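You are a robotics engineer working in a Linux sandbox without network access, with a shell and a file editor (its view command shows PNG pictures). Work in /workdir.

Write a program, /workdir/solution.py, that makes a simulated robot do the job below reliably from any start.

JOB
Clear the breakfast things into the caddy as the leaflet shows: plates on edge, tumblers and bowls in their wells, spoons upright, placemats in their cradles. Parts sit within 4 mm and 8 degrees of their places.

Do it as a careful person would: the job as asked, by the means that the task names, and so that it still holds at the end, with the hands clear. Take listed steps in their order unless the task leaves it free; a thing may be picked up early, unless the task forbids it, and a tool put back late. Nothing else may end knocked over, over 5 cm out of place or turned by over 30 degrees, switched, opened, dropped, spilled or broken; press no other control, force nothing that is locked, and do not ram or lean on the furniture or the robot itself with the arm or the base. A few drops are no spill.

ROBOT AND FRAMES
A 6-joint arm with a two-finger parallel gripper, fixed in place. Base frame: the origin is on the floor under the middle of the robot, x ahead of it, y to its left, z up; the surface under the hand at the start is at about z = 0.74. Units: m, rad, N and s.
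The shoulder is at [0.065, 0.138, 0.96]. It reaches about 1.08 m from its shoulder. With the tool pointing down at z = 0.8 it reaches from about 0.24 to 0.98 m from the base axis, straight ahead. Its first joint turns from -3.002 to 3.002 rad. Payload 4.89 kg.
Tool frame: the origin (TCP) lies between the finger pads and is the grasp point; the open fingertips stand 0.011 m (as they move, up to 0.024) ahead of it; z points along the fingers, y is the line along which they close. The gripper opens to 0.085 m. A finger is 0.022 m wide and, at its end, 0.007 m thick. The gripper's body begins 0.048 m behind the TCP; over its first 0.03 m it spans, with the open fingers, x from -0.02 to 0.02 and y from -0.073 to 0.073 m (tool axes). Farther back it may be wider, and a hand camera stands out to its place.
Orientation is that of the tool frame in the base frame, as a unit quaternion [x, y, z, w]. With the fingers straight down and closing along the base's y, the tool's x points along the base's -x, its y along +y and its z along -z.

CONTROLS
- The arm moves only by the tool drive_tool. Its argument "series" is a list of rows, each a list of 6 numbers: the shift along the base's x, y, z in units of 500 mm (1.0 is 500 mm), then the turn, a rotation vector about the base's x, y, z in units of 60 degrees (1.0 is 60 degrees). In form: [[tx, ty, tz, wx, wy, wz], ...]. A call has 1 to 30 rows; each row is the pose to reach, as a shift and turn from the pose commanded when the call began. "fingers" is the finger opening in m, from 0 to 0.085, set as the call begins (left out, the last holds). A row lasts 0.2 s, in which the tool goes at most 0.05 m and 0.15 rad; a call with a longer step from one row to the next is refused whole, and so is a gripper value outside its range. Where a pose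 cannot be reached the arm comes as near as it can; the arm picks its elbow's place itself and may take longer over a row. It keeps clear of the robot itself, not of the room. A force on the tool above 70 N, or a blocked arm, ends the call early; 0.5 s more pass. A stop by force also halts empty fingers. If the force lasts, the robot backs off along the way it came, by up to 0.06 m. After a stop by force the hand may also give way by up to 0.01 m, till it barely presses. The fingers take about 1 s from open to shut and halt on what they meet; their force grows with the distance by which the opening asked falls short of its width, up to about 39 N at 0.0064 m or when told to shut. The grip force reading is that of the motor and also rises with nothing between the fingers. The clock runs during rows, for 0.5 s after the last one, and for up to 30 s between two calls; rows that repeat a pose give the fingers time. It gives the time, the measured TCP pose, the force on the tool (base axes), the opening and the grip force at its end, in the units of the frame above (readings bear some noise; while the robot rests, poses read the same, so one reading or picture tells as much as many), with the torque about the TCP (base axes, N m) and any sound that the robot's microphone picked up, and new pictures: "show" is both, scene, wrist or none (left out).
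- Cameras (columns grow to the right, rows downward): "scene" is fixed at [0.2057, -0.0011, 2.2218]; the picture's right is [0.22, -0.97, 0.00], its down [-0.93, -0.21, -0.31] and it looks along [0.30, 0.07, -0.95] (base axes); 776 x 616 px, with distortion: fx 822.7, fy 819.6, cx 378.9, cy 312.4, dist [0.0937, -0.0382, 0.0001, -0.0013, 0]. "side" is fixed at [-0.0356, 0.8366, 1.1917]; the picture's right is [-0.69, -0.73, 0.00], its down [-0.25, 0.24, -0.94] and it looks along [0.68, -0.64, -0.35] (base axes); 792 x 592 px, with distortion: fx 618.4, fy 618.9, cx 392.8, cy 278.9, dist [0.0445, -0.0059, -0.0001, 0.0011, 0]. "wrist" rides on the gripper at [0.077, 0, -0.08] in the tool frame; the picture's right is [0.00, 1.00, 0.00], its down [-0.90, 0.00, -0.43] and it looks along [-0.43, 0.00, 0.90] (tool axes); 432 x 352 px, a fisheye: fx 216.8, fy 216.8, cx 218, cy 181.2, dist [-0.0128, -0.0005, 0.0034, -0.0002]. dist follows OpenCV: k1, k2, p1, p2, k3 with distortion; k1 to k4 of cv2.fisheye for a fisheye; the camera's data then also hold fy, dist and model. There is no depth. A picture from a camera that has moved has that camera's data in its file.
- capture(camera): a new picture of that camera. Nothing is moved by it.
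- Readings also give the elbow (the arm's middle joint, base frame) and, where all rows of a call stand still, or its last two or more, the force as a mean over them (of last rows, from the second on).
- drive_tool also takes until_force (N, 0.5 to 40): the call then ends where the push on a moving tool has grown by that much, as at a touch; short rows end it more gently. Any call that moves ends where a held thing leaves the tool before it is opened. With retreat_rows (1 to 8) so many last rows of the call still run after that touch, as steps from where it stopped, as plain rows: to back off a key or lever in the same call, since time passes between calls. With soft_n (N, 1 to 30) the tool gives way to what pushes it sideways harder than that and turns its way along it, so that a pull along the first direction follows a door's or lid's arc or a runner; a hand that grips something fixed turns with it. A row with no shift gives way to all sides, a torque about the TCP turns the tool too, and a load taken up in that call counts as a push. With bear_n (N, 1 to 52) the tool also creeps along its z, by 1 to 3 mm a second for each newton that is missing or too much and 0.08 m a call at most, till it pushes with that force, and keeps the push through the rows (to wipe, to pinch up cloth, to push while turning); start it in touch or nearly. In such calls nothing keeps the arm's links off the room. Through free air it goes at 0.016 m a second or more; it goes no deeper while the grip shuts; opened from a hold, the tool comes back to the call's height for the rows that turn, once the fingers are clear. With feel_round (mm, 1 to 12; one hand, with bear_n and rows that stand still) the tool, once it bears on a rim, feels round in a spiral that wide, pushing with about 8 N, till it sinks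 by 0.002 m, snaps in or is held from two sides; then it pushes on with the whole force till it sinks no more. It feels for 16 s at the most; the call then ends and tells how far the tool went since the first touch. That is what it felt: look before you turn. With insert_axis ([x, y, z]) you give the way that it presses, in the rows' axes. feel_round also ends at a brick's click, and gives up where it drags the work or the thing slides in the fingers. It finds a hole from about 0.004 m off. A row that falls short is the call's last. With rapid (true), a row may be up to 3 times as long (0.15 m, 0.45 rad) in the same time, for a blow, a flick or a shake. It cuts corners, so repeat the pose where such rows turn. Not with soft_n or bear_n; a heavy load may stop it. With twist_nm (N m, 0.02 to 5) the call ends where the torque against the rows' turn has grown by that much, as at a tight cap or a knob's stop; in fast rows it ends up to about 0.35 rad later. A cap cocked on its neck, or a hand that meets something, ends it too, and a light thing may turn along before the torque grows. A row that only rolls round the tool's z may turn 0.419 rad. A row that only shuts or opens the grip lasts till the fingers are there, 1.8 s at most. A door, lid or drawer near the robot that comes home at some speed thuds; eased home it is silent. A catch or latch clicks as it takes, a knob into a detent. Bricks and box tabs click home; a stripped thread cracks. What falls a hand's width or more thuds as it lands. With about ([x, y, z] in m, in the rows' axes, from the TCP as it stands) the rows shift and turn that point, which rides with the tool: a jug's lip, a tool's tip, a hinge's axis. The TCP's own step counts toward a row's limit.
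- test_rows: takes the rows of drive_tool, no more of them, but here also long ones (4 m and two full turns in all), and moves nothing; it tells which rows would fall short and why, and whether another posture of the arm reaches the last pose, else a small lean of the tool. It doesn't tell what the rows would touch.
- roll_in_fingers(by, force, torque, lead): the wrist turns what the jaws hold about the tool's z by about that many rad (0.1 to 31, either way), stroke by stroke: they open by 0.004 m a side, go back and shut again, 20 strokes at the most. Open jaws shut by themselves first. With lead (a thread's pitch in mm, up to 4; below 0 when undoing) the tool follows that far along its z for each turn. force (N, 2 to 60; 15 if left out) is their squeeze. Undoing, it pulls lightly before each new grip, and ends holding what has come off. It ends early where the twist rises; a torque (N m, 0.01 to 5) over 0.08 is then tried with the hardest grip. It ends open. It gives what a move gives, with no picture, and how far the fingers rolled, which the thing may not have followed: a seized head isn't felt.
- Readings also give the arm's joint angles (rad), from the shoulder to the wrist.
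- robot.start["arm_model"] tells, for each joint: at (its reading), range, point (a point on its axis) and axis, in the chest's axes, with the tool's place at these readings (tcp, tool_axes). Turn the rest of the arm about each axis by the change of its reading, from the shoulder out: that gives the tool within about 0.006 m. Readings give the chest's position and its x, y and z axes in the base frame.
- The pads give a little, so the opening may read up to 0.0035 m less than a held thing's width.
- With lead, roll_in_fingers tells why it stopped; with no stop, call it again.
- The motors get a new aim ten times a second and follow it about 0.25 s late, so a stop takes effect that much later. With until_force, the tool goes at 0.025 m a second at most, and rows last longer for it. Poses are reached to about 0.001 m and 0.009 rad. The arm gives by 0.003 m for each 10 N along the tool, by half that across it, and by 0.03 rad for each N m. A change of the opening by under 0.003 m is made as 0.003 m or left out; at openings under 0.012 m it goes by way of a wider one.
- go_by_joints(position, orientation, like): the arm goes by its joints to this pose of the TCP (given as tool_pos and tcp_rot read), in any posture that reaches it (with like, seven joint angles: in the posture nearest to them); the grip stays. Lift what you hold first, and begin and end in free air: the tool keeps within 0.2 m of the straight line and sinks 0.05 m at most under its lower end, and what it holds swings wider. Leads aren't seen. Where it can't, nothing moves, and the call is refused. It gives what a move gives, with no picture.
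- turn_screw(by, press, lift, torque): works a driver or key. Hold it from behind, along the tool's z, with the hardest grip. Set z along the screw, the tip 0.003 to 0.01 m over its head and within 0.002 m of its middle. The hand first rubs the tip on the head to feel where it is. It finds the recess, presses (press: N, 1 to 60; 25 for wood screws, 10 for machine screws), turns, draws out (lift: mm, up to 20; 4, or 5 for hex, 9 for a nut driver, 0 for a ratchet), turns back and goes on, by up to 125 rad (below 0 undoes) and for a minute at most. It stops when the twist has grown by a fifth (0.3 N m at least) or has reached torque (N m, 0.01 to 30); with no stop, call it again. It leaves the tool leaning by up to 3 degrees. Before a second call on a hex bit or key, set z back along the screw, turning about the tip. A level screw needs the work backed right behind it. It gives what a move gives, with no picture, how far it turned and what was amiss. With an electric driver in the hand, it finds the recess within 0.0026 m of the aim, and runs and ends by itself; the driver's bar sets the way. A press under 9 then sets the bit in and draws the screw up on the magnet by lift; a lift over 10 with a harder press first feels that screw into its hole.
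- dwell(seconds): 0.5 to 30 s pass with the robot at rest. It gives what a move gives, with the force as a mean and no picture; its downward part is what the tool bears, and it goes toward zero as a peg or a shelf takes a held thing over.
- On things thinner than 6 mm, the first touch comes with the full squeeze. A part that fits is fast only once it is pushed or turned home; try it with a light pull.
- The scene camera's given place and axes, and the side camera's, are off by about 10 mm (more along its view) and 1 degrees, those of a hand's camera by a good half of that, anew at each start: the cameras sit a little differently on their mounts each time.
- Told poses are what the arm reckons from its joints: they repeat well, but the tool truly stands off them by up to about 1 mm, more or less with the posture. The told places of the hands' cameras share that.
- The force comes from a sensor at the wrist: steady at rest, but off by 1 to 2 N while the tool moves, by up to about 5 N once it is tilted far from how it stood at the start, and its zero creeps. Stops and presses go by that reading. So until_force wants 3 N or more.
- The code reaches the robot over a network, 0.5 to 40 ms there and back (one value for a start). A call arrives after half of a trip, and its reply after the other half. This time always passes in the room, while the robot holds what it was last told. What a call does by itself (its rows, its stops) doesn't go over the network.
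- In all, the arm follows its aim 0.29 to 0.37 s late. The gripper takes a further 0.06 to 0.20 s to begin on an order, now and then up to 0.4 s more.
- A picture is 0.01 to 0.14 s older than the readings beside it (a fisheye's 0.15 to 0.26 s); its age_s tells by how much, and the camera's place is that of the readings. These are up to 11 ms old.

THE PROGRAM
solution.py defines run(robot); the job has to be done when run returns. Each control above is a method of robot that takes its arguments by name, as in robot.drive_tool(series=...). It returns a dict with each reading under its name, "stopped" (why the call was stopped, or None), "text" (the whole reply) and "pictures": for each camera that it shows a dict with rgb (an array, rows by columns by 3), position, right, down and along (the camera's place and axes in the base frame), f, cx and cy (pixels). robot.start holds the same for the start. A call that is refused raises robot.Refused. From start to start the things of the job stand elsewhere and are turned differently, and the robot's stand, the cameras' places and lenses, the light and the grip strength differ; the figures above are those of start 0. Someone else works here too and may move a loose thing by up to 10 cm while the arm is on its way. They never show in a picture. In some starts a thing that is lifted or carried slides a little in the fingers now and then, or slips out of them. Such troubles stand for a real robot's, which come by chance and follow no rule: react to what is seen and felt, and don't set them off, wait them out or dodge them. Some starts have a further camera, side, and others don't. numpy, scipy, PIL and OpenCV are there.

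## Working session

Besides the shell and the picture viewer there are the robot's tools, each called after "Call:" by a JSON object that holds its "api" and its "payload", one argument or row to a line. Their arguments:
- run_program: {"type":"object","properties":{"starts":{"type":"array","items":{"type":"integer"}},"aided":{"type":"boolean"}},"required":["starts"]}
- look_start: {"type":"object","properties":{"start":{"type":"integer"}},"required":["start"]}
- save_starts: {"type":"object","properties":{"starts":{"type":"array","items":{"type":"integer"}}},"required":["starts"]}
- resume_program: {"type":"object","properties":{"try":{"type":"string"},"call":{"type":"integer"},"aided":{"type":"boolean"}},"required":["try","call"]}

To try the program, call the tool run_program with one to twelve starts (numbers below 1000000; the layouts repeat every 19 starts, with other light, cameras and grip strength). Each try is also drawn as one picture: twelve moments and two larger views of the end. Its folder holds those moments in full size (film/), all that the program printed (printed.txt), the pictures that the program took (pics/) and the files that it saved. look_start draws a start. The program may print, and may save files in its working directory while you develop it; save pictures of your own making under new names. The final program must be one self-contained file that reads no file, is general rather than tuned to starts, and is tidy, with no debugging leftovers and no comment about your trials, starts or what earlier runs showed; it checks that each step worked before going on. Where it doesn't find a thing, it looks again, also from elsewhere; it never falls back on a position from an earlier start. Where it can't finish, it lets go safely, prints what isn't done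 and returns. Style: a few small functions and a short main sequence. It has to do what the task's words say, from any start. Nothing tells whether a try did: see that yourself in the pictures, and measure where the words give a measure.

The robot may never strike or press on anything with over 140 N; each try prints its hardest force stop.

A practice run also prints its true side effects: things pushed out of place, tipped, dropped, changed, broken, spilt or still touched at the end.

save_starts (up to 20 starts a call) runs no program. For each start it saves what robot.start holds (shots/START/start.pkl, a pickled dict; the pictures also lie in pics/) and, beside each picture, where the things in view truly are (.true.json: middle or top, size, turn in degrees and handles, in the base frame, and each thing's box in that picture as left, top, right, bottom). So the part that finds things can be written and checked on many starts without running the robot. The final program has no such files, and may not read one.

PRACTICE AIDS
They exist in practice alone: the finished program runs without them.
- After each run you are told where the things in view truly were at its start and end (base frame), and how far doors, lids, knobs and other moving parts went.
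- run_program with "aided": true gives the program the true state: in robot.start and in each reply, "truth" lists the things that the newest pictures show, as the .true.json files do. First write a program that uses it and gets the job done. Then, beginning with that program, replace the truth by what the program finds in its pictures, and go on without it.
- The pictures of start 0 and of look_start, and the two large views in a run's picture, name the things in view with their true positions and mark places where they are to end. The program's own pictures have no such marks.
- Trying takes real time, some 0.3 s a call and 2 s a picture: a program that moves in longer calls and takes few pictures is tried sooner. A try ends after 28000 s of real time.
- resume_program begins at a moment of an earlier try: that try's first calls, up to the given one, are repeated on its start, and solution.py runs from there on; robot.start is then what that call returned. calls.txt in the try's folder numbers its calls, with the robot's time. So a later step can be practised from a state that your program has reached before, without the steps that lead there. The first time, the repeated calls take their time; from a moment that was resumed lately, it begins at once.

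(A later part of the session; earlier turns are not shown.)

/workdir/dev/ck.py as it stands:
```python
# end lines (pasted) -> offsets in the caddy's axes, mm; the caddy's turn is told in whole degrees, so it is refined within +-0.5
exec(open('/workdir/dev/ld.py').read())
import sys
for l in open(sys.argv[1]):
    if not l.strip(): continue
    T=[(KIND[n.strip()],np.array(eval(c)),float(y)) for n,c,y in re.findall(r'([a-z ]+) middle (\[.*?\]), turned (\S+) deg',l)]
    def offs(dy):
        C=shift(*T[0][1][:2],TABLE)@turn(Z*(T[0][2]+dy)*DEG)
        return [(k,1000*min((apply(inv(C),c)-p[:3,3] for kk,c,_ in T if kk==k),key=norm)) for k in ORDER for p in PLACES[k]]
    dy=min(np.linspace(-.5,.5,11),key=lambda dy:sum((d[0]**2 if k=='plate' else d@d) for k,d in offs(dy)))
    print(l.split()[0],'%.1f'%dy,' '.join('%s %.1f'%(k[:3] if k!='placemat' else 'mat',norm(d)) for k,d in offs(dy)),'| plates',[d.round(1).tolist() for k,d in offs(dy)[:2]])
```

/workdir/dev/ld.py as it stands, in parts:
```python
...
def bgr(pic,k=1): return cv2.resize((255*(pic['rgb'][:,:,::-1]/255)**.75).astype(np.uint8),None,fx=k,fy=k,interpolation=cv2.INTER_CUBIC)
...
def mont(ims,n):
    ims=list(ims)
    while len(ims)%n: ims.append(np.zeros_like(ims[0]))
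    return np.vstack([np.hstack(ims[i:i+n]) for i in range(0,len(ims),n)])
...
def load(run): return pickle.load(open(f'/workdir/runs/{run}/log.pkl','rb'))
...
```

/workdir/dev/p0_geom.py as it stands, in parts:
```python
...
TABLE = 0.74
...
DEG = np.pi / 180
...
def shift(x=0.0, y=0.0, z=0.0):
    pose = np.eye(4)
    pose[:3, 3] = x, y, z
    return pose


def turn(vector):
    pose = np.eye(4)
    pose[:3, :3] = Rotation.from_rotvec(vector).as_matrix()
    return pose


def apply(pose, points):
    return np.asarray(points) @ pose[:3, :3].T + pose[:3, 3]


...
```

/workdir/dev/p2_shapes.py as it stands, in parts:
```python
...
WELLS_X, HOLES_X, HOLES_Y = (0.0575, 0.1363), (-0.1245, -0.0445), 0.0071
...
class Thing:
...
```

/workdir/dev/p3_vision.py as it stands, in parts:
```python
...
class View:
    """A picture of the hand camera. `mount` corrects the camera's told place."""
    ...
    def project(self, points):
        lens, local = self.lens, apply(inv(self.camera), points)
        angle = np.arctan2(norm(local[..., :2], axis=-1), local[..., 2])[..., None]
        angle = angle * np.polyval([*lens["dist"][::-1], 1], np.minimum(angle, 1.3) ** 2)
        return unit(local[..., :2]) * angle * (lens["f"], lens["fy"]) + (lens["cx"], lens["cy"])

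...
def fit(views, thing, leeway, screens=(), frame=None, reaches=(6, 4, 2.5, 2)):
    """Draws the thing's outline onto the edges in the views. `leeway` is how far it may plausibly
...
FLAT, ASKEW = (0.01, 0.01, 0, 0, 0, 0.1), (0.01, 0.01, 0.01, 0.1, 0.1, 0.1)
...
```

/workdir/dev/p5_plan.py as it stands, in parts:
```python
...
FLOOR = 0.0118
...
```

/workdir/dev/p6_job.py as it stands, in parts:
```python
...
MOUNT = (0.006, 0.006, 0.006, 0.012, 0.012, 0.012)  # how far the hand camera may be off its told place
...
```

```bash
cd /workdir; cat > dev/e041.txt <<'EOF'
134 : clearing caddy middle [0.641, 0.028, 0.784], turned -90.0 degrees; breakfast plate middle [0.75, 0.114, 0.841], turned -91.0 degrees; steel curry bowl middle [0.657, -0.032, 0.771], turned -44.0 degrees; steel tumbler middle [0.735, -0.029, 0.794], turned -26.0 degrees; breakfast spoon middle [0.646, 0.152, 0.824], turned 12.0 degrees; rolled placemat middle [0.534, 0.027, 0.769], turned -90.0 degrees; breakfast plate middle [0.717, 0.113, 0.841], turned 87.0 degrees; steel curry bowl middle [0.657, -0.11, 0.771], turned -94.0 degrees; steel tumbler middle [0.736, -0.108, 0.794], turned -95.0 degrees; breakfast spoon middle [0.649, 0.072, 0.825], turned 36.0 degrees; rolled placemat middle [0.589, 0.028, 0.769], turned 90.0 degrees
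135 : clearing caddy middle [0.635, 0.035, 0.784], turned -89.0 degrees; breakfast plate middle [0.743, 0.122, 0.841], turned -90.0 degrees; steel curry bowl middle [0.653, -0.022, 0.771], turned 151.0 degrees; steel tumbler middle [0.731, -0.021, 0.794], turned -161.0 degrees; breakfast spoon middle [0.639, 0.159, 0.824], turned 11.0 degrees; rolled placemat middle [0.53, 0.033, 0.769], turned 91.0 degrees; breakfast plate middle [0.71, 0.121, 0.841], turned -89.0 degrees; steel curry bowl middle [0.655, -0.1, 0.771], turned -92.0 degrees; steel tumbler middle [0.733, -0.099, 0.794], turned -85.0 degrees; breakfast spoon middle [0.643, 0.08, 0.824], turned 8.0 degrees; rolled placemat middle [0.582, 0.035, 0.769], turned 91.0 degrees
136 : clearing caddy middle [0.724, 0.024, 0.784], turned -91.0 degrees; breakfast plate middle [0.834, 0.106, 0.841], turned -92.0 degrees; steel curry bowl middle [0.738, -0.034, 0.771], turned -37.0 degrees; steel tumbler middle [0.817, -0.036, 0.794], turned 153.0 degrees; breakfast spoon middle [0.732, 0.148, 0.824], turned 8.0 degrees; rolled placemat middle [0.617, 0.025, 0.769], turned -91.0 degrees; breakfast plate middle [0.803, 0.107, 0.841], turned 85.0 degrees; steel curry bowl middle [0.737, -0.112, 0.771], turned -105.0 degrees; steel tumbler middle [0.815, -0.114, 0.794], turned -109.0 degrees; breakfast spoon middle [0.732, 0.068, 0.824], turned 3.0 degrees; rolled placemat middle [0.671, 0.025, 0.769], turned 89.0 degrees
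137 : clearing caddy middle [0.711, 0.182, 0.784], turned -90.0 degrees; breakfast plate middle [0.82, 0.266, 0.841], turned 88.0 degrees; steel curry bowl middle [0.726, 0.124, 0.771], turned -22.0 degrees; steel tumbler middle [0.805, 0.123, 0.794], turned 129.0 degrees; breakfast spoon middle [0.716, 0.306, 0.824], turned 9.0 degrees; rolled placemat middle [0.604, 0.18, 0.769], turned 90.0 degrees; breakfast plate middle [0.788, 0.267, 0.841], turned 86.0 degrees; steel curry bowl middle [0.727, 0.045, 0.771], turned -88.0 degrees; steel tumbler middle [0.804, 0.046, 0.794], turned -88.0 degrees; breakfast spoon middle [0.719, 0.226, 0.824], turned 5.0 degrees; rolled placemat middle [0.657, 0.181, 0.769], turned 91.0 degrees
138 : clearing caddy middle [0.608, 0.12, 0.784], turned -90.0 degrees; breakfast plate middle [0.717, 0.205, 0.841], turned 89.0 degrees; steel curry bowl middle [0.623, 0.062, 0.771], turned 54.0 degrees; steel tumbler middle [0.702, 0.062, 0.794], turned -85.0 degrees; breakfast spoon middle [0.615, 0.244, 0.824], turned 8.0 degrees; rolled placemat middle [0.501, 0.122, 0.769], turned 90.0 degrees; breakfast plate middle [0.685, 0.204, 0.841], turned -94.0 degrees; steel curry bowl middle [0.624, -0.017, 0.771], turned -89.0 degrees; steel tumbler middle [0.701, -0.016, 0.794], turned -67.0 degrees; breakfast spoon middle [0.617, 0.164, 0.824], turned 6.0 degrees; rolled placemat middle [0.555, 0.121, 0.769], turned 90.0 degrees
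139 : clearing caddy middle [0.7, -0.016, 0.784], turned -89.0 degrees; breakfast plate middle [0.809, 0.072, 0.841], turned -71.0 degrees; steel curry bowl middle [0.717, -0.153, 0.771], turned -101.0 degrees; steel tumbler middle [0.794, -0.074, 0.794], turned -24.0 degrees; breakfast spoon middle [0.705, 0.108, 0.824], turned 9.0 degrees; rolled placemat middle [0.593, -0.017, 0.769], turned 91.0 degrees; breakfast plate middle [0.777, 0.07, 0.841], turned -87.0 degrees; steel curry bowl middle [0.716, -0.074, 0.771], turned 128.0 degrees; steel tumbler middle [0.796, -0.152, 0.794], turned -99.0 degrees; breakfast spoon middle [0.707, 0.029, 0.824], turned 6.0 degrees; rolled placemat middle [0.645, -0.016, 0.77], turned 91.0 degrees
EOF
python3 dev/ck.py dev/e041.txt; ls runs/041_start134/pics | tail -30 | tr '\n' ' '
```

```text
134 0.3 pla 3.2 pla 2.2 tum 0.4 tum 0.5 bow 2.6 bow 1.9 spo 1.6 spo 1.4 mat 1.8 mat 1.4 | plates [[-0.4, 3.0, -0.8], [0.4, 2.0, -0.8]]
135 0.3 pla 3.7 pla 2.8 tum 1.0 tum 1.0 bow 0.7 bow 1.3 spo 0.7 spo 2.0 mat 1.5 mat 0.8 | plates [[0.5, 3.5, -0.8], [0.7, 2.5, -0.8]]
136 -0.1 pla 2.3 pla 3.1 tum 0.8 tum 0.5 bow 0.9 bow 0.7 spo 1.6 spo 0.5 mat 0.8 mat 1.7 | plates [[0.9, 2.0, -0.8], [0.5, 3.0, -0.8]]
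137 0.0 pla 2.9 pla 2.7 tum 1.5 tum 1.1 bow 1.1 bow 0.7 spo 2.2 spo 1.1 mat 1.1 mat 2.4 | plates [[1.0, 2.6, -0.8], [-0.0, 2.6, -0.8]]
138 -0.3 pla 2.4 pla 2.4 tum 0.4 tum 0.9 bow 0.8 bow 1.0 spo 0.9 spo 1.8 mat 1.1 mat 2.0 | plates [[-0.6, 2.2, -0.8], [0.6, 2.2, -0.8]]
139 -0.4 pla 4.1 pla 3.6 tum 1.6 tum 1.0 bow 0.9 bow 1.0 spo 1.0 spo 0.6 mat 1.5 mat 1.3 | plates [[-1.9, 3.5, -0.8], [-0.2, 3.5, -0.8]]
345_wrist.json 345_wrist.png 351_wrist.json 351_wrist.png 356_wrist.json 356_wrist.png 360_wrist.json 360_wrist.png 367_wrist.json 367_wrist.png 372_wrist.json 372_wrist.png 377_wrist.json 377_wrist.png 381_wrist.json 381_wrist.png 388_wrist.json 388_wrist.png 391_wrist.json 391_wrist.png 393_wrist.json 393_wrist.png 395_wrist.json 395_wrist.png 397_wrist.json 397_wrist.png 399_wrist.json 399_wrist.png 401_wrist.json 401_wrist.png 
```

View /workdir/runs/041_start134/film.png

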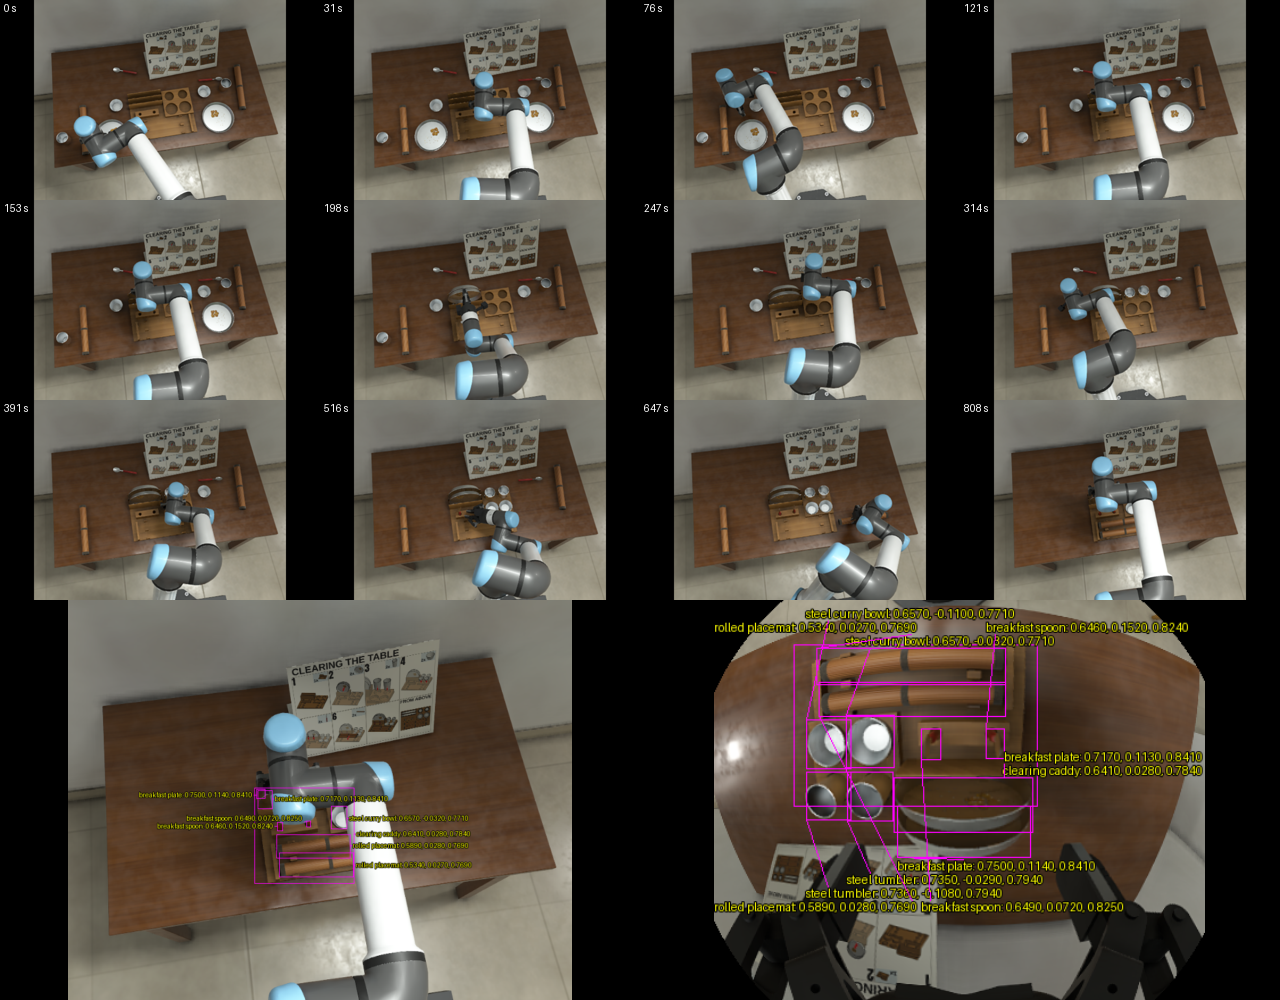

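```bash
cd /workdir; cat > dev/sp134.py <<'EOF'
exec(open('/workdir/dev/ld.py').read())
import sys
run=sys.argv[1]; C=shift(*map(float,sys.argv[2:4]),TABLE)@turn(Z*float(sys.argv[4])*DEG)
fs=sorted(glob.glob(f'/workdir/runs/{run}/pics/*_wrist.json'))
def V(f,m):
    d=json.load(open(f)); d['rgb']=cv2.imread(f[:-4]+'png')[:,:,::-1]; return View(d,.085,m)
m=np.zeros(6); first=[V(f,m) for f in fs[1:11]]; cad=Thing('caddy',C)
for r in((4,3),(8,6,4),(3,2,1.5)): cad=fit(first,cad,FLAT+MOUNT,[cad],reaches=r)
ims=[]
for x in HOLES_X:
    seat=cad.pose@shift(x,HOLES_Y,FLOOR+.0725)
    for f in fs[-6:]:
        v=V(f,m); c=v.project(apply(seat,[0,0,.05])); k=8
        im=bgr(v.lens,k)
        for s in(-1,1):
            u=v.project(apply(seat,[s*.0135,0,.0515])); cv2.circle(im,tuple(((u+.5)*k).astype(int)),4,(0,255,0),-1)
        im=cv2.copyMakeBorder(im,400,400,400,400,0); cx,cy=((c+.5)*k).astype(int)+400
        ims.append(cv2.resize(im[cy-220:cy+220,cx-220:cx+220],(240,240)))
cv2.imwrite('/workdir/dev/o.png',mont(ims,6))
EOF
python3 dev/sp134.py 041_start134 .641 .028 -90; ls dev/sq*; grep -l "turned" dev/*.py | head -20
```

```text
dev/sqtest.py
dev/sqtest2.py
dev/ck.py
dev/ck2.py
dev/e4.py
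dev/p0_geom.py
dev/p2_shapes.py
dev/p3_vision.py
dev/p5_plan.py
dev/p6_job.py
dev/tidy1.py
```

View /workdir/dev/o.png

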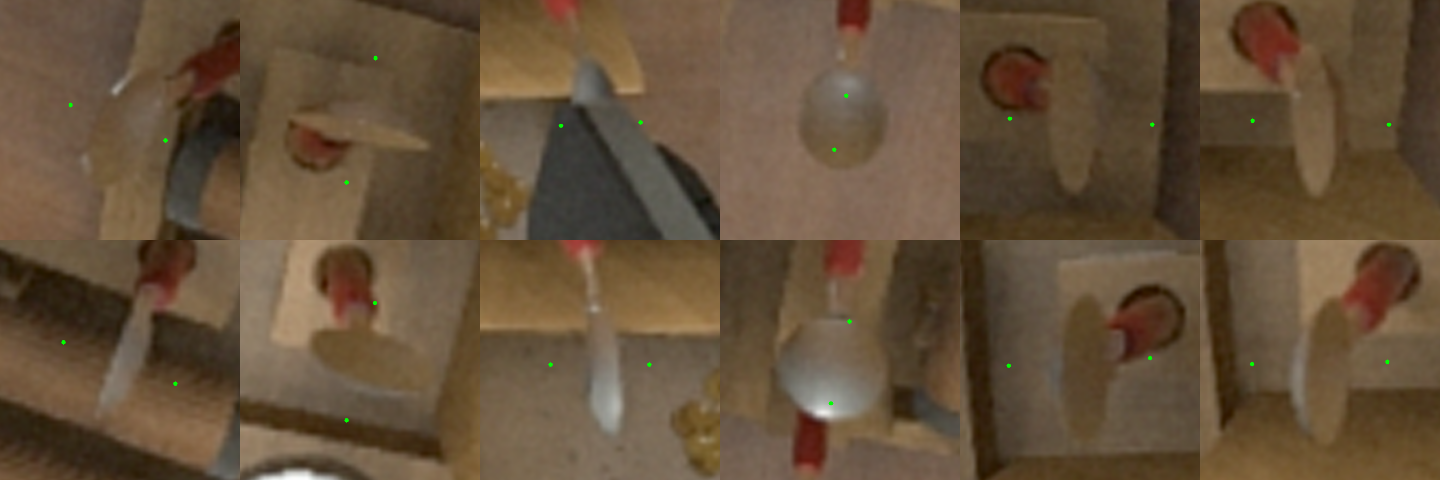

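Call:
{"api": "run_program", "payload": {
  "starts": [140,141,142,143,144,145,146]
}}

```text
start 140: the program ran to its end; ended at 694 s after 310 calls; force stops 0; side effects: none; picture: runs/042_start140/film.png
truly, at the start (base frame, m): clearing caddy middle [0.575, 0.179, 0.784], turned -93.0 degrees; breakfast plate middle [0.525, 0.475, 0.75], turned -90.0 degrees; steel curry bowl middle [0.678, 0.515, 0.759], turned 5.0 degrees; steel tumbler middle [0.849, 0.289, 0.782], turned -167.0 degrees; breakfast spoon middle [0.753, 0.395, 0.746], turned 89.0 degrees; rolled placemat middle [0.566, 0.618, 0.757], turned 3.0 degrees; breakfast plate middle [0.525, -0.135, 0.75], turned -20.0 degrees; steel curry bowl middle [0.688, -0.073, 0.759], turned -90.0 degrees; steel tumbler middle [0.689, -0.181, 0.782], turned -96.0 degrees; breakfast spoon middle [0.76, -0.065, 0.746], turned -91.0 degrees; rolled placemat middle [0.648, -0.334, 0.757], turned -9.0 degrees
truly, at the end (base frame, m): clearing caddy middle [0.575, 0.179, 0.784], turned -93.0 degrees; breakfast plate middle [0.689, 0.258, 0.841], turned -93.0 degrees; steel curry bowl middle [0.588, 0.121, 0.771], turned 2.0 degrees; steel tumbler middle [0.665, 0.115, 0.794], turned -164.0 degrees; breakfast spoon middle [0.591, 0.303, 0.824], turned 6.0 degrees; rolled placemat middle [0.469, 0.187, 0.769], turned 87.0 degrees; breakfast plate middle [0.657, 0.261, 0.841], turned 82.0 degrees; steel curry bowl middle [0.583, 0.042, 0.771], turned -91.0 degrees; steel tumbler middle [0.66, 0.039, 0.794], turned -90.0 degrees; breakfast spoon middle [0.585, 0.224, 0.824], turned 2.0 degrees; rolled placemat middle [0.522, 0.184, 0.769], turned 86.0 degrees

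start 141: the program ran to its end; ended at 646 s after 285 calls; force stops 0; side effects: none; picture: runs/042_start141/film.png
truly, at the start (base frame, m): clearing caddy middle [0.559, -0.029, 0.784], turned 15.0 degrees; breakfast plate middle [0.453, 0.27, 0.75], turned -95.0 degrees; steel curry bowl middle [0.609, 0.277, 0.759], turned -80.0 degrees; steel tumbler middle [0.85, 0.142, 0.782], turned 164.0 degrees; breakfast spoon middle [0.733, 0.297, 0.746], turned 71.0 degrees; rolled placemat middle [0.596, 0.412, 0.757], turned 1.0 degrees; breakfast plate middle [0.475, -0.335, 0.75], turned -20.0 degrees; steel curry bowl middle [0.642, -0.3, 0.759], turned -92.0 degrees; steel tumbler middle [0.498, -0.584, 0.782], turned 147.0 degrees; breakfast spoon middle [0.73, -0.325, 0.746], turned -80.0 degrees; rolled placemat middle [0.515, -0.486, 0.757], turned 1.0 degrees
truly, at the end (base frame, m): clearing caddy middle [0.559, -0.029, 0.784], turned 15.0 degrees; breakfast plate middle [0.459, 0.025, 0.841], turned -160.0 degrees; steel curry bowl middle [0.686, 0.019, 0.771], turned -80.0 degrees; steel tumbler middle [0.667, 0.096, 0.794], turned 163.0 degrees; breakfast spoon middle [0.514, -0.035, 0.825], turned -75.0 degrees; rolled placemat middle [0.57, -0.082, 0.769], turned 15.0 degrees; breakfast plate middle [0.45, 0.056, 0.841], turned 15.0 degrees; steel curry bowl middle [0.61, 0.0, 0.771], turned -89.0 degrees; steel tumbler middle [0.591, 0.077, 0.794], turned 147.0 degrees; breakfast spoon middle [0.436, -0.054, 0.824], turned 108.0 degrees; rolled placemat middle [0.586, -0.132, 0.769], turned 15.0 degrees

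start 142: the program ran to its end; ended at 727 s after 315 calls; force stops 0; side effects: none; picture: runs/042_start142/film.png
truly, at the start (base frame, m): clearing caddy middle [0.52, -0.022, 0.784], turned -87.0 degrees; breakfast plate middle [0.457, 0.274, 0.75], turned -90.0 degrees; steel curry bowl middle [0.608, 0.231, 0.759], turned -92.0 degrees; steel tumbler middle [0.458, 0.515, 0.782], turned -30.0 degrees; breakfast spoon middle [0.782, 0.23, 0.746], turned 105.0 degrees; rolled placemat middle [0.562, 0.406, 0.757], turned 1.0 degrees; breakfast plate middle [0.442, -0.337, 0.75], turned 173.0 degrees; steel curry bowl middle [0.634, -0.298, 0.759], turned -89.0 degrees; steel tumbler middle [0.521, -0.569, 0.782], turned -9.0 degrees; breakfast spoon middle [0.715, -0.343, 0.746], turned -82.0 degrees; rolled placemat middle [0.533, -0.49, 0.757], turned -2.0 degrees; leaflet middle [0.862, -0.247, 0.873], turned -91.0 degrees
truly, at the end (base frame, m): clearing caddy middle [0.52, -0.022, 0.784], turned -87.0 degrees; breakfast plate middle [0.626, 0.068, 0.841], turned -88.0 degrees; steel curry bowl middle [0.538, -0.078, 0.771], turned -136.0 degrees; steel tumbler middle [0.617, -0.075, 0.794], turned -26.0 degrees; breakfast spoon middle [0.522, 0.102, 0.824], turned 11.0 degrees; rolled placemat middle [0.414, -0.027, 0.769], turned -87.0 degrees; breakfast plate middle [0.594, 0.067, 0.841], turned 95.0 degrees; steel curry bowl middle [0.542, -0.158, 0.771], turned -85.0 degrees; steel tumbler middle [0.62, -0.153, 0.794], turned -6.0 degrees; breakfast spoon middle [0.525, 0.023, 0.824], turned 11.0 degrees; rolled placemat middle [0.467, -0.025, 0.769], turned 92.0 degrees
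Looking again: the placemat may not be where it was put

start 143: the program ran to its end; ended at 749 s after 358 calls; force stops 0; side effects: none; picture: runs/042_start143/film.png
truly, at the start (base frame, m): clearing caddy middle [0.641, 0.075, 0.784], turned -88.0 degrees; breakfast plate middle [0.572, 0.372, 0.75], turned -95.0 degrees; steel curry bowl middle [0.687, 0.604, 0.759], turned 86.0 degrees; steel tumbler middle [0.897, 0.296, 0.782], turned 131.0 degrees; breakfast spoon middle [0.736, 0.37, 0.746], turned 94.0 degrees; rolled placemat middle [0.625, 0.512, 0.757], turned 0.0 degrees; breakfast plate middle [0.562, -0.225, 0.75], turned -93.0 degrees; steel curry bowl middle [0.735, -0.203, 0.759], turned -72.0 degrees; steel tumbler middle [0.74, -0.301, 0.782], turned -104.0 degrees; breakfast spoon middle [0.821, -0.234, 0.746], turned -93.0 degrees; rolled placemat middle [0.655, -0.407, 0.757], turned 6.0 degrees
truly, at the end (base frame, m): clearing caddy middle [0.641, 0.075, 0.784], turned -88.0 degrees; breakfast plate middle [0.748, 0.163, 0.841], turned -89.0 degrees; steel curry bowl middle [0.66, 0.018, 0.771], turned 85.0 degrees; steel tumbler middle [0.737, 0.02, 0.794], turned 137.0 degrees; breakfast spoon middle [0.644, 0.199, 0.824], turned 12.0 degrees; rolled placemat middle [0.535, 0.071, 0.769], turned -88.0 degrees; breakfast plate middle [0.716, 0.161, 0.841], turned -85.0 degrees; steel curry bowl middle [0.662, -0.061, 0.771], turned -71.0 degrees; steel tumbler middle [0.741, -0.058, 0.794], turned -104.0 degrees; breakfast spoon middle [0.648, 0.119, 0.824], turned 4.0 degrees; rolled placemat middle [0.588, 0.074, 0.769], turned 92.0 degrees

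start 144: the program ran to its end; ended at 727 s after 319 calls; force stops 0; side effects: none; picture: runs/042_start144/film.png
truly, at the start (base frame, m): clearing caddy middle [0.492, 0.082, 0.784], turned 88.0 degrees; breakfast plate middle [0.447, 0.383, 0.75], turned -91.0 degrees; steel curry bowl middle [0.864, 0.373, 0.759], turned -126.0 degrees; steel tumbler middle [0.601, 0.369, 0.782], turned -94.0 degrees; breakfast spoon middle [0.757, 0.298, 0.746], turned 95.0 degrees; rolled placemat middle [0.551, 0.54, 0.757], turned -6.0 degrees; breakfast plate middle [0.466, -0.216, 0.75], turned -6.0 degrees; steel curry bowl middle [0.634, -0.164, 0.759], turned -97.0 degrees; steel tumbler middle [0.636, -0.302, 0.782], turned -87.0 degrees; breakfast spoon middle [0.715, -0.217, 0.746], turned -88.0 degrees; rolled placemat middle [0.496, -0.421, 0.757], turned 19.0 degrees
truly, at the end (base frame, m): clearing caddy middle [0.492, 0.082, 0.784], turned 88.0 degrees; breakfast plate middle [0.412, 0.0, 0.841], turned -90.0 degrees; steel curry bowl middle [0.481, 0.217, 0.771], turned -129.0 degrees; steel tumbler middle [0.403, 0.22, 0.794], turned -93.0 degrees; breakfast spoon middle [0.482, 0.038, 0.824], turned -173.0 degrees; rolled placemat middle [0.545, 0.08, 0.769], turned -92.0 degrees; breakfast plate middle [0.38, 0.0, 0.841], turned -86.0 degrees; steel curry bowl middle [0.479, 0.14, 0.771], turned -100.0 degrees; steel tumbler middle [0.399, 0.141, 0.794], turned -92.0 degrees; breakfast spoon middle [0.481, -0.041, 0.824], turned -173.0 degrees; rolled placemat middle [0.598, 0.077, 0.769], turned 88.0 degrees

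start 145: the program ran to its end; ended at 755 s after 334 calls; force stops 0; side effects: none; picture: runs/042_start145/film.png
truly, at the start (base frame, m): clearing caddy middle [0.731, 0.068, 0.784], turned -88.0 degrees; breakfast plate middle [0.622, 0.377, 0.75], turned -88.0 degrees; steel curry bowl middle [0.778, 0.352, 0.759], turned -85.0 degrees; steel tumbler middle [0.783, 0.451, 0.782], turned -92.0 degrees; breakfast spoon middle [0.872, 0.384, 0.746], turned 79.0 degrees; rolled placemat middle [0.729, 0.563, 0.757], turned -16.0 degrees; breakfast plate middle [0.6, -0.235, 0.75], turned 89.0 degrees; steel curry bowl middle [0.759, -0.177, 0.759], turned -77.0 degrees; steel tumbler middle [0.776, -0.28, 0.782], turned 28.0 degrees; breakfast spoon middle [0.851, -0.247, 0.746], turned -92.0 degrees; rolled placemat middle [0.71, -0.418, 0.757], turned 17.0 degrees
truly, at the end (base frame, m): clearing caddy middle [0.731, 0.068, 0.784], turned -88.0 degrees; breakfast plate middle [0.837, 0.158, 0.841], turned -86.0 degrees; steel curry bowl middle [0.753, -0.068, 0.771], turned -86.0 degrees; steel tumbler middle [0.827, 0.014, 0.794], turned -95.0 degrees; breakfast spoon middle [0.734, 0.192, 0.824], turned 12.0 degrees; rolled placemat middle [0.627, 0.068, 0.769], turned -88.0 degrees; breakfast plate middle [0.806, 0.156, 0.841], turned 95.0 degrees; steel curry bowl middle [0.749, 0.011, 0.771], turned -73.0 degrees; steel tumbler middle [0.831, -0.064, 0.794], turned 25.0 degrees; breakfast spoon middle [0.738, 0.113, 0.824], turned 9.0 degrees; rolled placemat middle [0.677, 0.065, 0.769], turned 93.0 degrees; leaflet middle [1.023, 0.01, 0.873], turned -98.0 degrees
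Looking again: the placemat may not be where it was put

start 146: the program ran to its end; ended at 1776 s after 706 calls; force stops 0; side effects: none; picture: runs/042_start146/film.png
truly, at the start (base frame, m): clearing caddy middle [0.758, 0.07, 0.784], turned -90.0 degrees; breakfast plate middle [0.681, 0.365, 0.75], turned -5.0 degrees; steel curry bowl middle [0.958, 0.169, 0.759], turned 167.0 degrees; steel tumbler middle [0.838, 0.352, 0.782], turned -114.0 degrees; breakfast spoon middle [0.95, 0.364, 0.746], turned 123.0 degrees; rolled placemat middle [0.831, 0.529, 0.757], turned 12.0 degrees; breakfast plate middle [0.675, -0.235, 0.75], turned -20.0 degrees; steel curry bowl middle [0.841, -0.213, 0.759], turned -91.0 degrees; steel tumbler middle [0.846, -0.325, 0.782], turned -91.0 degrees; breakfast spoon middle [0.949, -0.204, 0.746], turned -84.0 degrees; rolled placemat middle [0.769, -0.406, 0.757], turned -2.0 degrees
truly, at the end (base frame, m): clearing caddy middle [0.756, 0.07, 0.784], turned -90.0 degrees; breakfast plate middle [0.865, 0.156, 0.841], turned -91.0 degrees; steel curry bowl middle [0.771, 0.011, 0.771], turned 122.0 degrees; steel tumbler middle [0.852, 0.014, 0.794], turned -99.0 degrees; breakfast spoon middle [0.762, 0.194, 0.824], turned 9.0 degrees; rolled placemat middle [0.652, 0.071, 0.77], turned 91.0 degrees; breakfast plate middle [0.833, 0.154, 0.841], turned 91.0 degrees; steel curry bowl middle [0.773, -0.066, 0.771], turned -90.0 degrees; steel tumbler middle [0.85, -0.064, 0.794], turned -86.0 degrees; breakfast spoon middle [0.764, 0.116, 0.824], turned 3.0 degrees; rolled placemat middle [0.704, 0.071, 0.77], turned 91.0 degrees
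Looking again: the fingers did not get hold of the bowl
Looking again: the fingers did not get hold of the bowl
Looking again: the fingers did not get hold of the bowl
Looking again: the fingers did not get hold of the bowl
Looking again: the tumbler has been moved
Looking again: the tumbler may not be where it was put
Looking again: the fingers did not get hold of the bowl
Looking again: the fingers did not get hold of the bowl
Looking again: the fingers did not get hold of the bowl
Looking again: the fingers did not get hold of the bowl
Looking again: the fingers did not get hold of the bowl
Looking again: something is in the way
Looking again: something is in the way
Looking again: something is in the way
Looking again: something is in the way
Looking again: something is in the way
Looking again: something is in the way
Looking again: the arm fell short
```

```bash
cd /workdir; cat > dev/e042.txt <<'EOF'
140 : clearing caddy middle [0.575, 0.179, 0.784], turned -93.0 degrees; breakfast plate middle [0.689, 0.258, 0.841], turned -93.0 degrees; steel curry bowl middle [0.588, 0.121, 0.771], turned 2.0 degrees; steel tumbler middle [0.665, 0.115, 0.794], turned -164.0 degrees; breakfast spoon middle [0.591, 0.303, 0.824], turned 6.0 degrees; rolled placemat middle [0.469, 0.187, 0.769], turned 87.0 degrees; breakfast plate middle [0.657, 0.261, 0.841], turned 82.0 degrees; steel curry bowl middle [0.583, 0.042, 0.771], turned -91.0 degrees; steel tumbler middle [0.66, 0.039, 0.794], turned -90.0 degrees; breakfast spoon middle [0.585, 0.224, 0.824], turned 2.0 degrees; rolled placemat middle [0.522, 0.184, 0.769], turned 86.0 degrees
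141 : clearing caddy middle [0.559, -0.029, 0.784], turned 15.0 degrees; breakfast plate middle [0.459, 0.025, 0.841], turned -160.0 degrees; steel curry bowl middle [0.686, 0.019, 0.771], turned -80.0 degrees; steel tumbler middle [0.667, 0.096, 0.794], turned 163.0 degrees; breakfast spoon middle [0.514, -0.035, 0.825], turned -75.0 degrees; rolled placemat middle [0.57, -0.082, 0.769], turned 15.0 degrees; breakfast plate middle [0.45, 0.056, 0.841], turned 15.0 degrees; steel curry bowl middle [0.61, 0.0, 0.771], turned -89.0 degrees; steel tumbler middle [0.591, 0.077, 0.794], turned 147.0 degrees; breakfast spoon middle [0.436, -0.054, 0.824], turned 108.0 degrees; rolled placemat middle [0.586, -0.132, 0.769], turned 15.0 degrees
142 : clearing caddy middle [0.52, -0.022, 0.784], turned -87.0 degrees; breakfast plate middle [0.626, 0.068, 0.841], turned -88.0 degrees; steel curry bowl middle [0.538, -0.078, 0.771], turned -136.0 degrees; steel tumbler middle [0.617, -0.075, 0.794], turned -26.0 degrees; breakfast spoon middle [0.522, 0.102, 0.824], turned 11.0 degrees; rolled placemat middle [0.414, -0.027, 0.769], turned -87.0 degrees; breakfast plate middle [0.594, 0.067, 0.841], turned 95.0 degrees; steel curry bowl middle [0.542, -0.158, 0.771], turned -85.0 degrees; steel tumbler middle [0.62, -0.153, 0.794], turned -6.0 degrees; breakfast spoon middle [0.525, 0.023, 0.824], turned 11.0 degrees; rolled placemat middle [0.467, -0.025, 0.769], turned 92.0 degrees
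143 : clearing caddy middle [0.641, 0.075, 0.784], turned -88.0 degrees; breakfast plate middle [0.748, 0.163, 0.841], turned -89.0 degrees; steel curry bowl middle [0.66, 0.018, 0.771], turned 85.0 degrees; steel tumbler middle [0.737, 0.02, 0.794], turned 137.0 degrees; breakfast spoon middle [0.644, 0.199, 0.824], turned 12.0 degrees; rolled placemat middle [0.535, 0.071, 0.769], turned -88.0 degrees; breakfast plate middle [0.716, 0.161, 0.841], turned -85.0 degrees; steel curry bowl middle [0.662, -0.061, 0.771], turned -71.0 degrees; steel tumbler middle [0.741, -0.058, 0.794], turned -104.0 degrees; breakfast spoon middle [0.648, 0.119, 0.824], turned 4.0 degrees; rolled placemat middle [0.588, 0.074, 0.769], turned 92.0 degrees
144 : clearing caddy middle [0.492, 0.082, 0.784], turned 88.0 degrees; breakfast plate middle [0.412, 0.0, 0.841], turned -90.0 degrees; steel curry bowl middle [0.481, 0.217, 0.771], turned -129.0 degrees; steel tumbler middle [0.403, 0.22, 0.794], turned -93.0 degrees; breakfast spoon middle [0.482, 0.038, 0.824], turned -173.0 degrees; rolled placemat middle [0.545, 0.08, 0.769], turned -92.0 degrees; breakfast plate middle [0.38, 0.0, 0.841], turned -86.0 degrees; steel curry bowl middle [0.479, 0.14, 0.771], turned -100.0 degrees; steel tumbler middle [0.399, 0.141, 0.794], turned -92.0 degrees; breakfast spoon middle [0.481, -0.041, 0.824], turned -173.0 degrees; rolled placemat middle [0.598, 0.077, 0.769], turned 88.0 degrees
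145 : clearing caddy middle [0.731, 0.068, 0.784], turned -88.0 degrees; breakfast plate middle [0.837, 0.158, 0.841], turned -86.0 degrees; steel curry bowl middle [0.753, -0.068, 0.771], turned -86.0 degrees; steel tumbler middle [0.827, 0.014, 0.794], turned -95.0 degrees; breakfast spoon middle [0.734, 0.192, 0.824], turned 12.0 degrees; rolled placemat middle [0.627, 0.068, 0.769], turned -88.0 degrees; breakfast plate middle [0.806, 0.156, 0.841], turned 95.0 degrees; steel curry bowl middle [0.749, 0.011, 0.771], turned -73.0 degrees; steel tumbler middle [0.831, -0.064, 0.794], turned 25.0 degrees; breakfast spoon middle [0.738, 0.113, 0.824], turned 9.0 degrees; rolled placemat middle [0.677, 0.065, 0.769], turned 93.0 degrees
146 : clearing caddy middle [0.756, 0.07, 0.784], turned -90.0 degrees; breakfast plate middle [0.865, 0.156, 0.841], turned -91.0 degrees; steel curry bowl middle [0.771, 0.011, 0.771], turned 122.0 degrees; steel tumbler middle [0.852, 0.014, 0.794], turned -99.0 degrees; breakfast spoon middle [0.762, 0.194, 0.824], turned 9.0 degrees; rolled placemat middle [0.652, 0.071, 0.77], turned 91.0 degrees; breakfast plate middle [0.833, 0.154, 0.841], turned 91.0 degrees; steel curry bowl middle [0.773, -0.066, 0.771], turned -90.0 degrees; steel tumbler middle [0.85, -0.064, 0.794], turned -86.0 degrees; breakfast spoon middle [0.764, 0.116, 0.824], turned 3.0 degrees; rolled placemat middle [0.704, 0.071, 0.77], turned 91.0 degrees
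EOF
python3 dev/ck.py dev/e042.txt; head -c 1500 runs/042_start146/calls.txt | tail -5; ls runs/042_start146/pics | wc -l
```

```text
140 -0.5 pla 2.8 pla 3.2 tum 1.0 tum 1.9 bow 0.7 bow 0.4 spo 1.4 spo 1.1 mat 1.9 mat 1.7 | plates [[-0.8, 2.6, -0.8], [-1.9, 2.4, -0.8]]
141 -0.5 pla 3.4 pla 3.5 tum 0.7 tum 0.5 bow 1.1 bow 1.9 spo 1.0 spo 1.9 mat 2.7 mat 0.9 | plates [[0.8, 3.2, -0.8], [1.7, 2.9, -0.8]]
142 -0.3 pla 3.8 pla 3.8 tum 0.5 tum 0.8 bow 1.0 bow 0.8 spo 1.1 spo 0.4 mat 0.9 mat 0.5 | plates [[0.1, 3.7, -0.8], [-0.4, 3.7, -0.8]]
143 -0.1 pla 3.6 pla 3.8 tum 0.7 tum 1.6 bow 1.1 bow 0.6 spo 0.7 spo 1.6 mat 1.1 mat 0.7 | plates [[0.6, 3.5, -0.8], [1.5, 3.4, -0.8]]
144 0.1 pla 3.0 pla 3.0 tum 1.9 tum 1.4 bow 1.1 bow 1.8 spo 1.3 spo 1.5 mat 0.9 mat 1.6 | plates [[-0.7, 2.8, -0.8], [0.4, 2.8, -0.8]]
145 0.1 pla 3.1 pla 3.9 tum 0.3 tum 1.3 bow 0.3 bow 1.1 spo 0.9 spo 1.6 mat 1.1 mat 4.2 | plates [[-1.1, 2.8, -0.8], [-0.2, 3.8, -0.8]]
146 0.3 pla 3.2 pla 3.4 tum 2.0 tum 2.0 bow 2.1 bow 0.4 spo 0.8 spo 1.9 mat 2.3 mat 2.4 | plates [[-0.4, 3.0, -0.8], [1.4, 3.0, -0.8]]
70 197.6 s drive_tool
71 202.0 s drive_tool
72 208.7 s drive_tool
73 210.4 s drive_tool
74 210.4 s cap408
```

View /workdir/runs/042_start146/film.png

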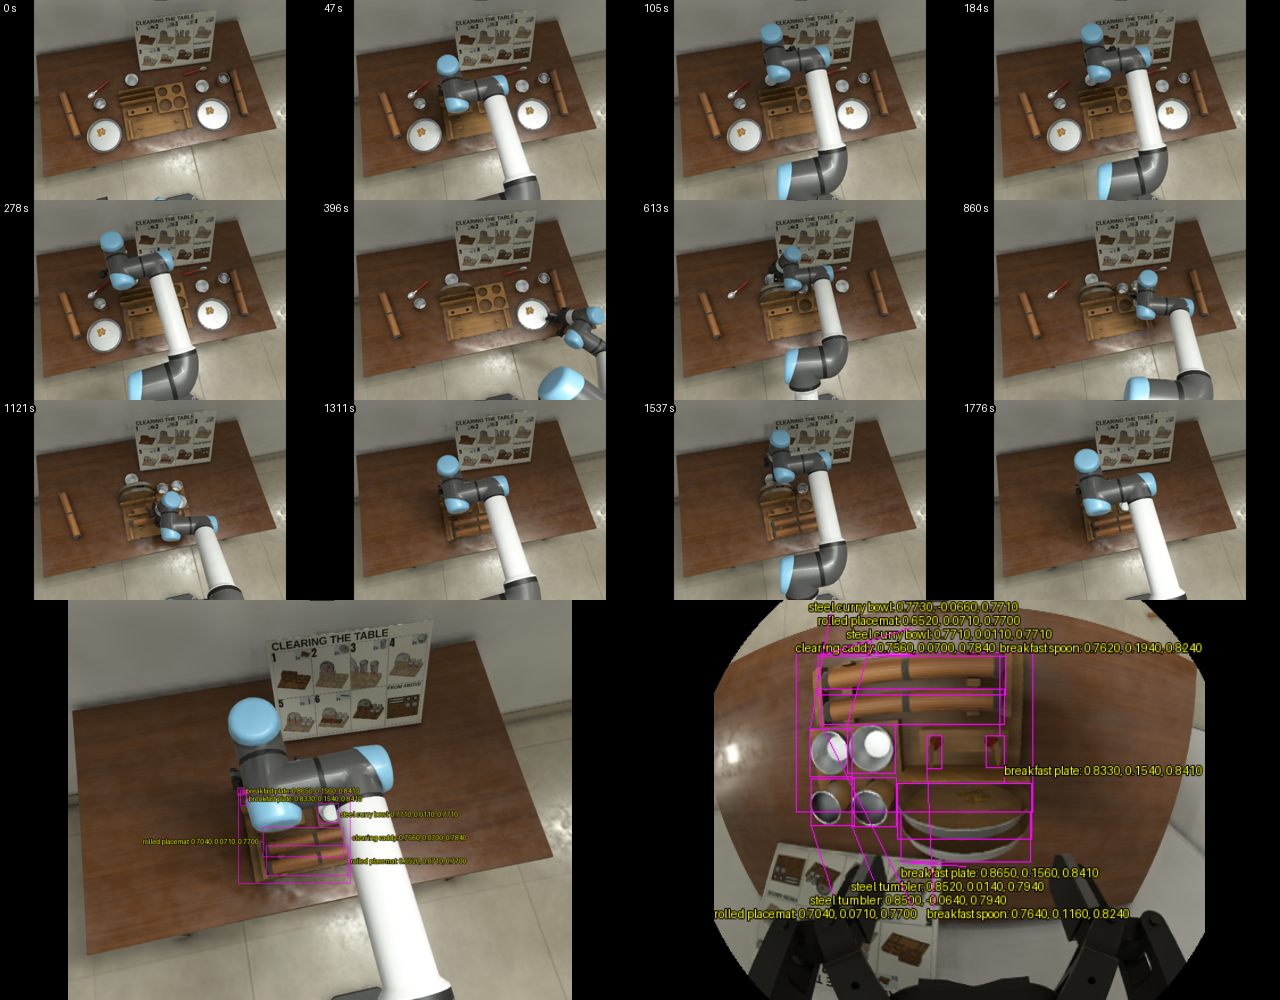

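```bash
cd /workdir; ls; ls runs 2>/dev/null | tail -20; wc -l dev/p*.py solution.py; diff solution.py old/solution_041.py && echo same
```

```text
dev
old
pics
runs
shots
solution.py
start0
v
038_start246
039_start229
039_start244
039_start248
040_start250
040_start253
040_start258
041_start134
041_start135
041_start136
041_start137
041_start138
041_start139
042_start140
042_start141
042_start142
042_start143
042_start144
042_start145
042_start146
    54 dev/p0_geom.py
    67 dev/p1_kin.py
   154 dev/p2_shapes.py
   170 dev/p3_vision.py
   150 dev/p4_hand.py
   142 dev/p5_plan.py
   397 dev/p6_job.py
    21 dev/pl.py
    17 dev/pp.py
    18 dev/pq.py
    34 dev/ptest.py
    24 dev/pv.py
    17 dev/px.py
    21 dev/px2.py
    25 dev/px3.py
    13 dev/px4.py
    28 dev/px5.py
    20 dev/px6.py
    28 dev/px7.py
    25 dev/px8.py
  1134 solution.py
  2559 total
same
```

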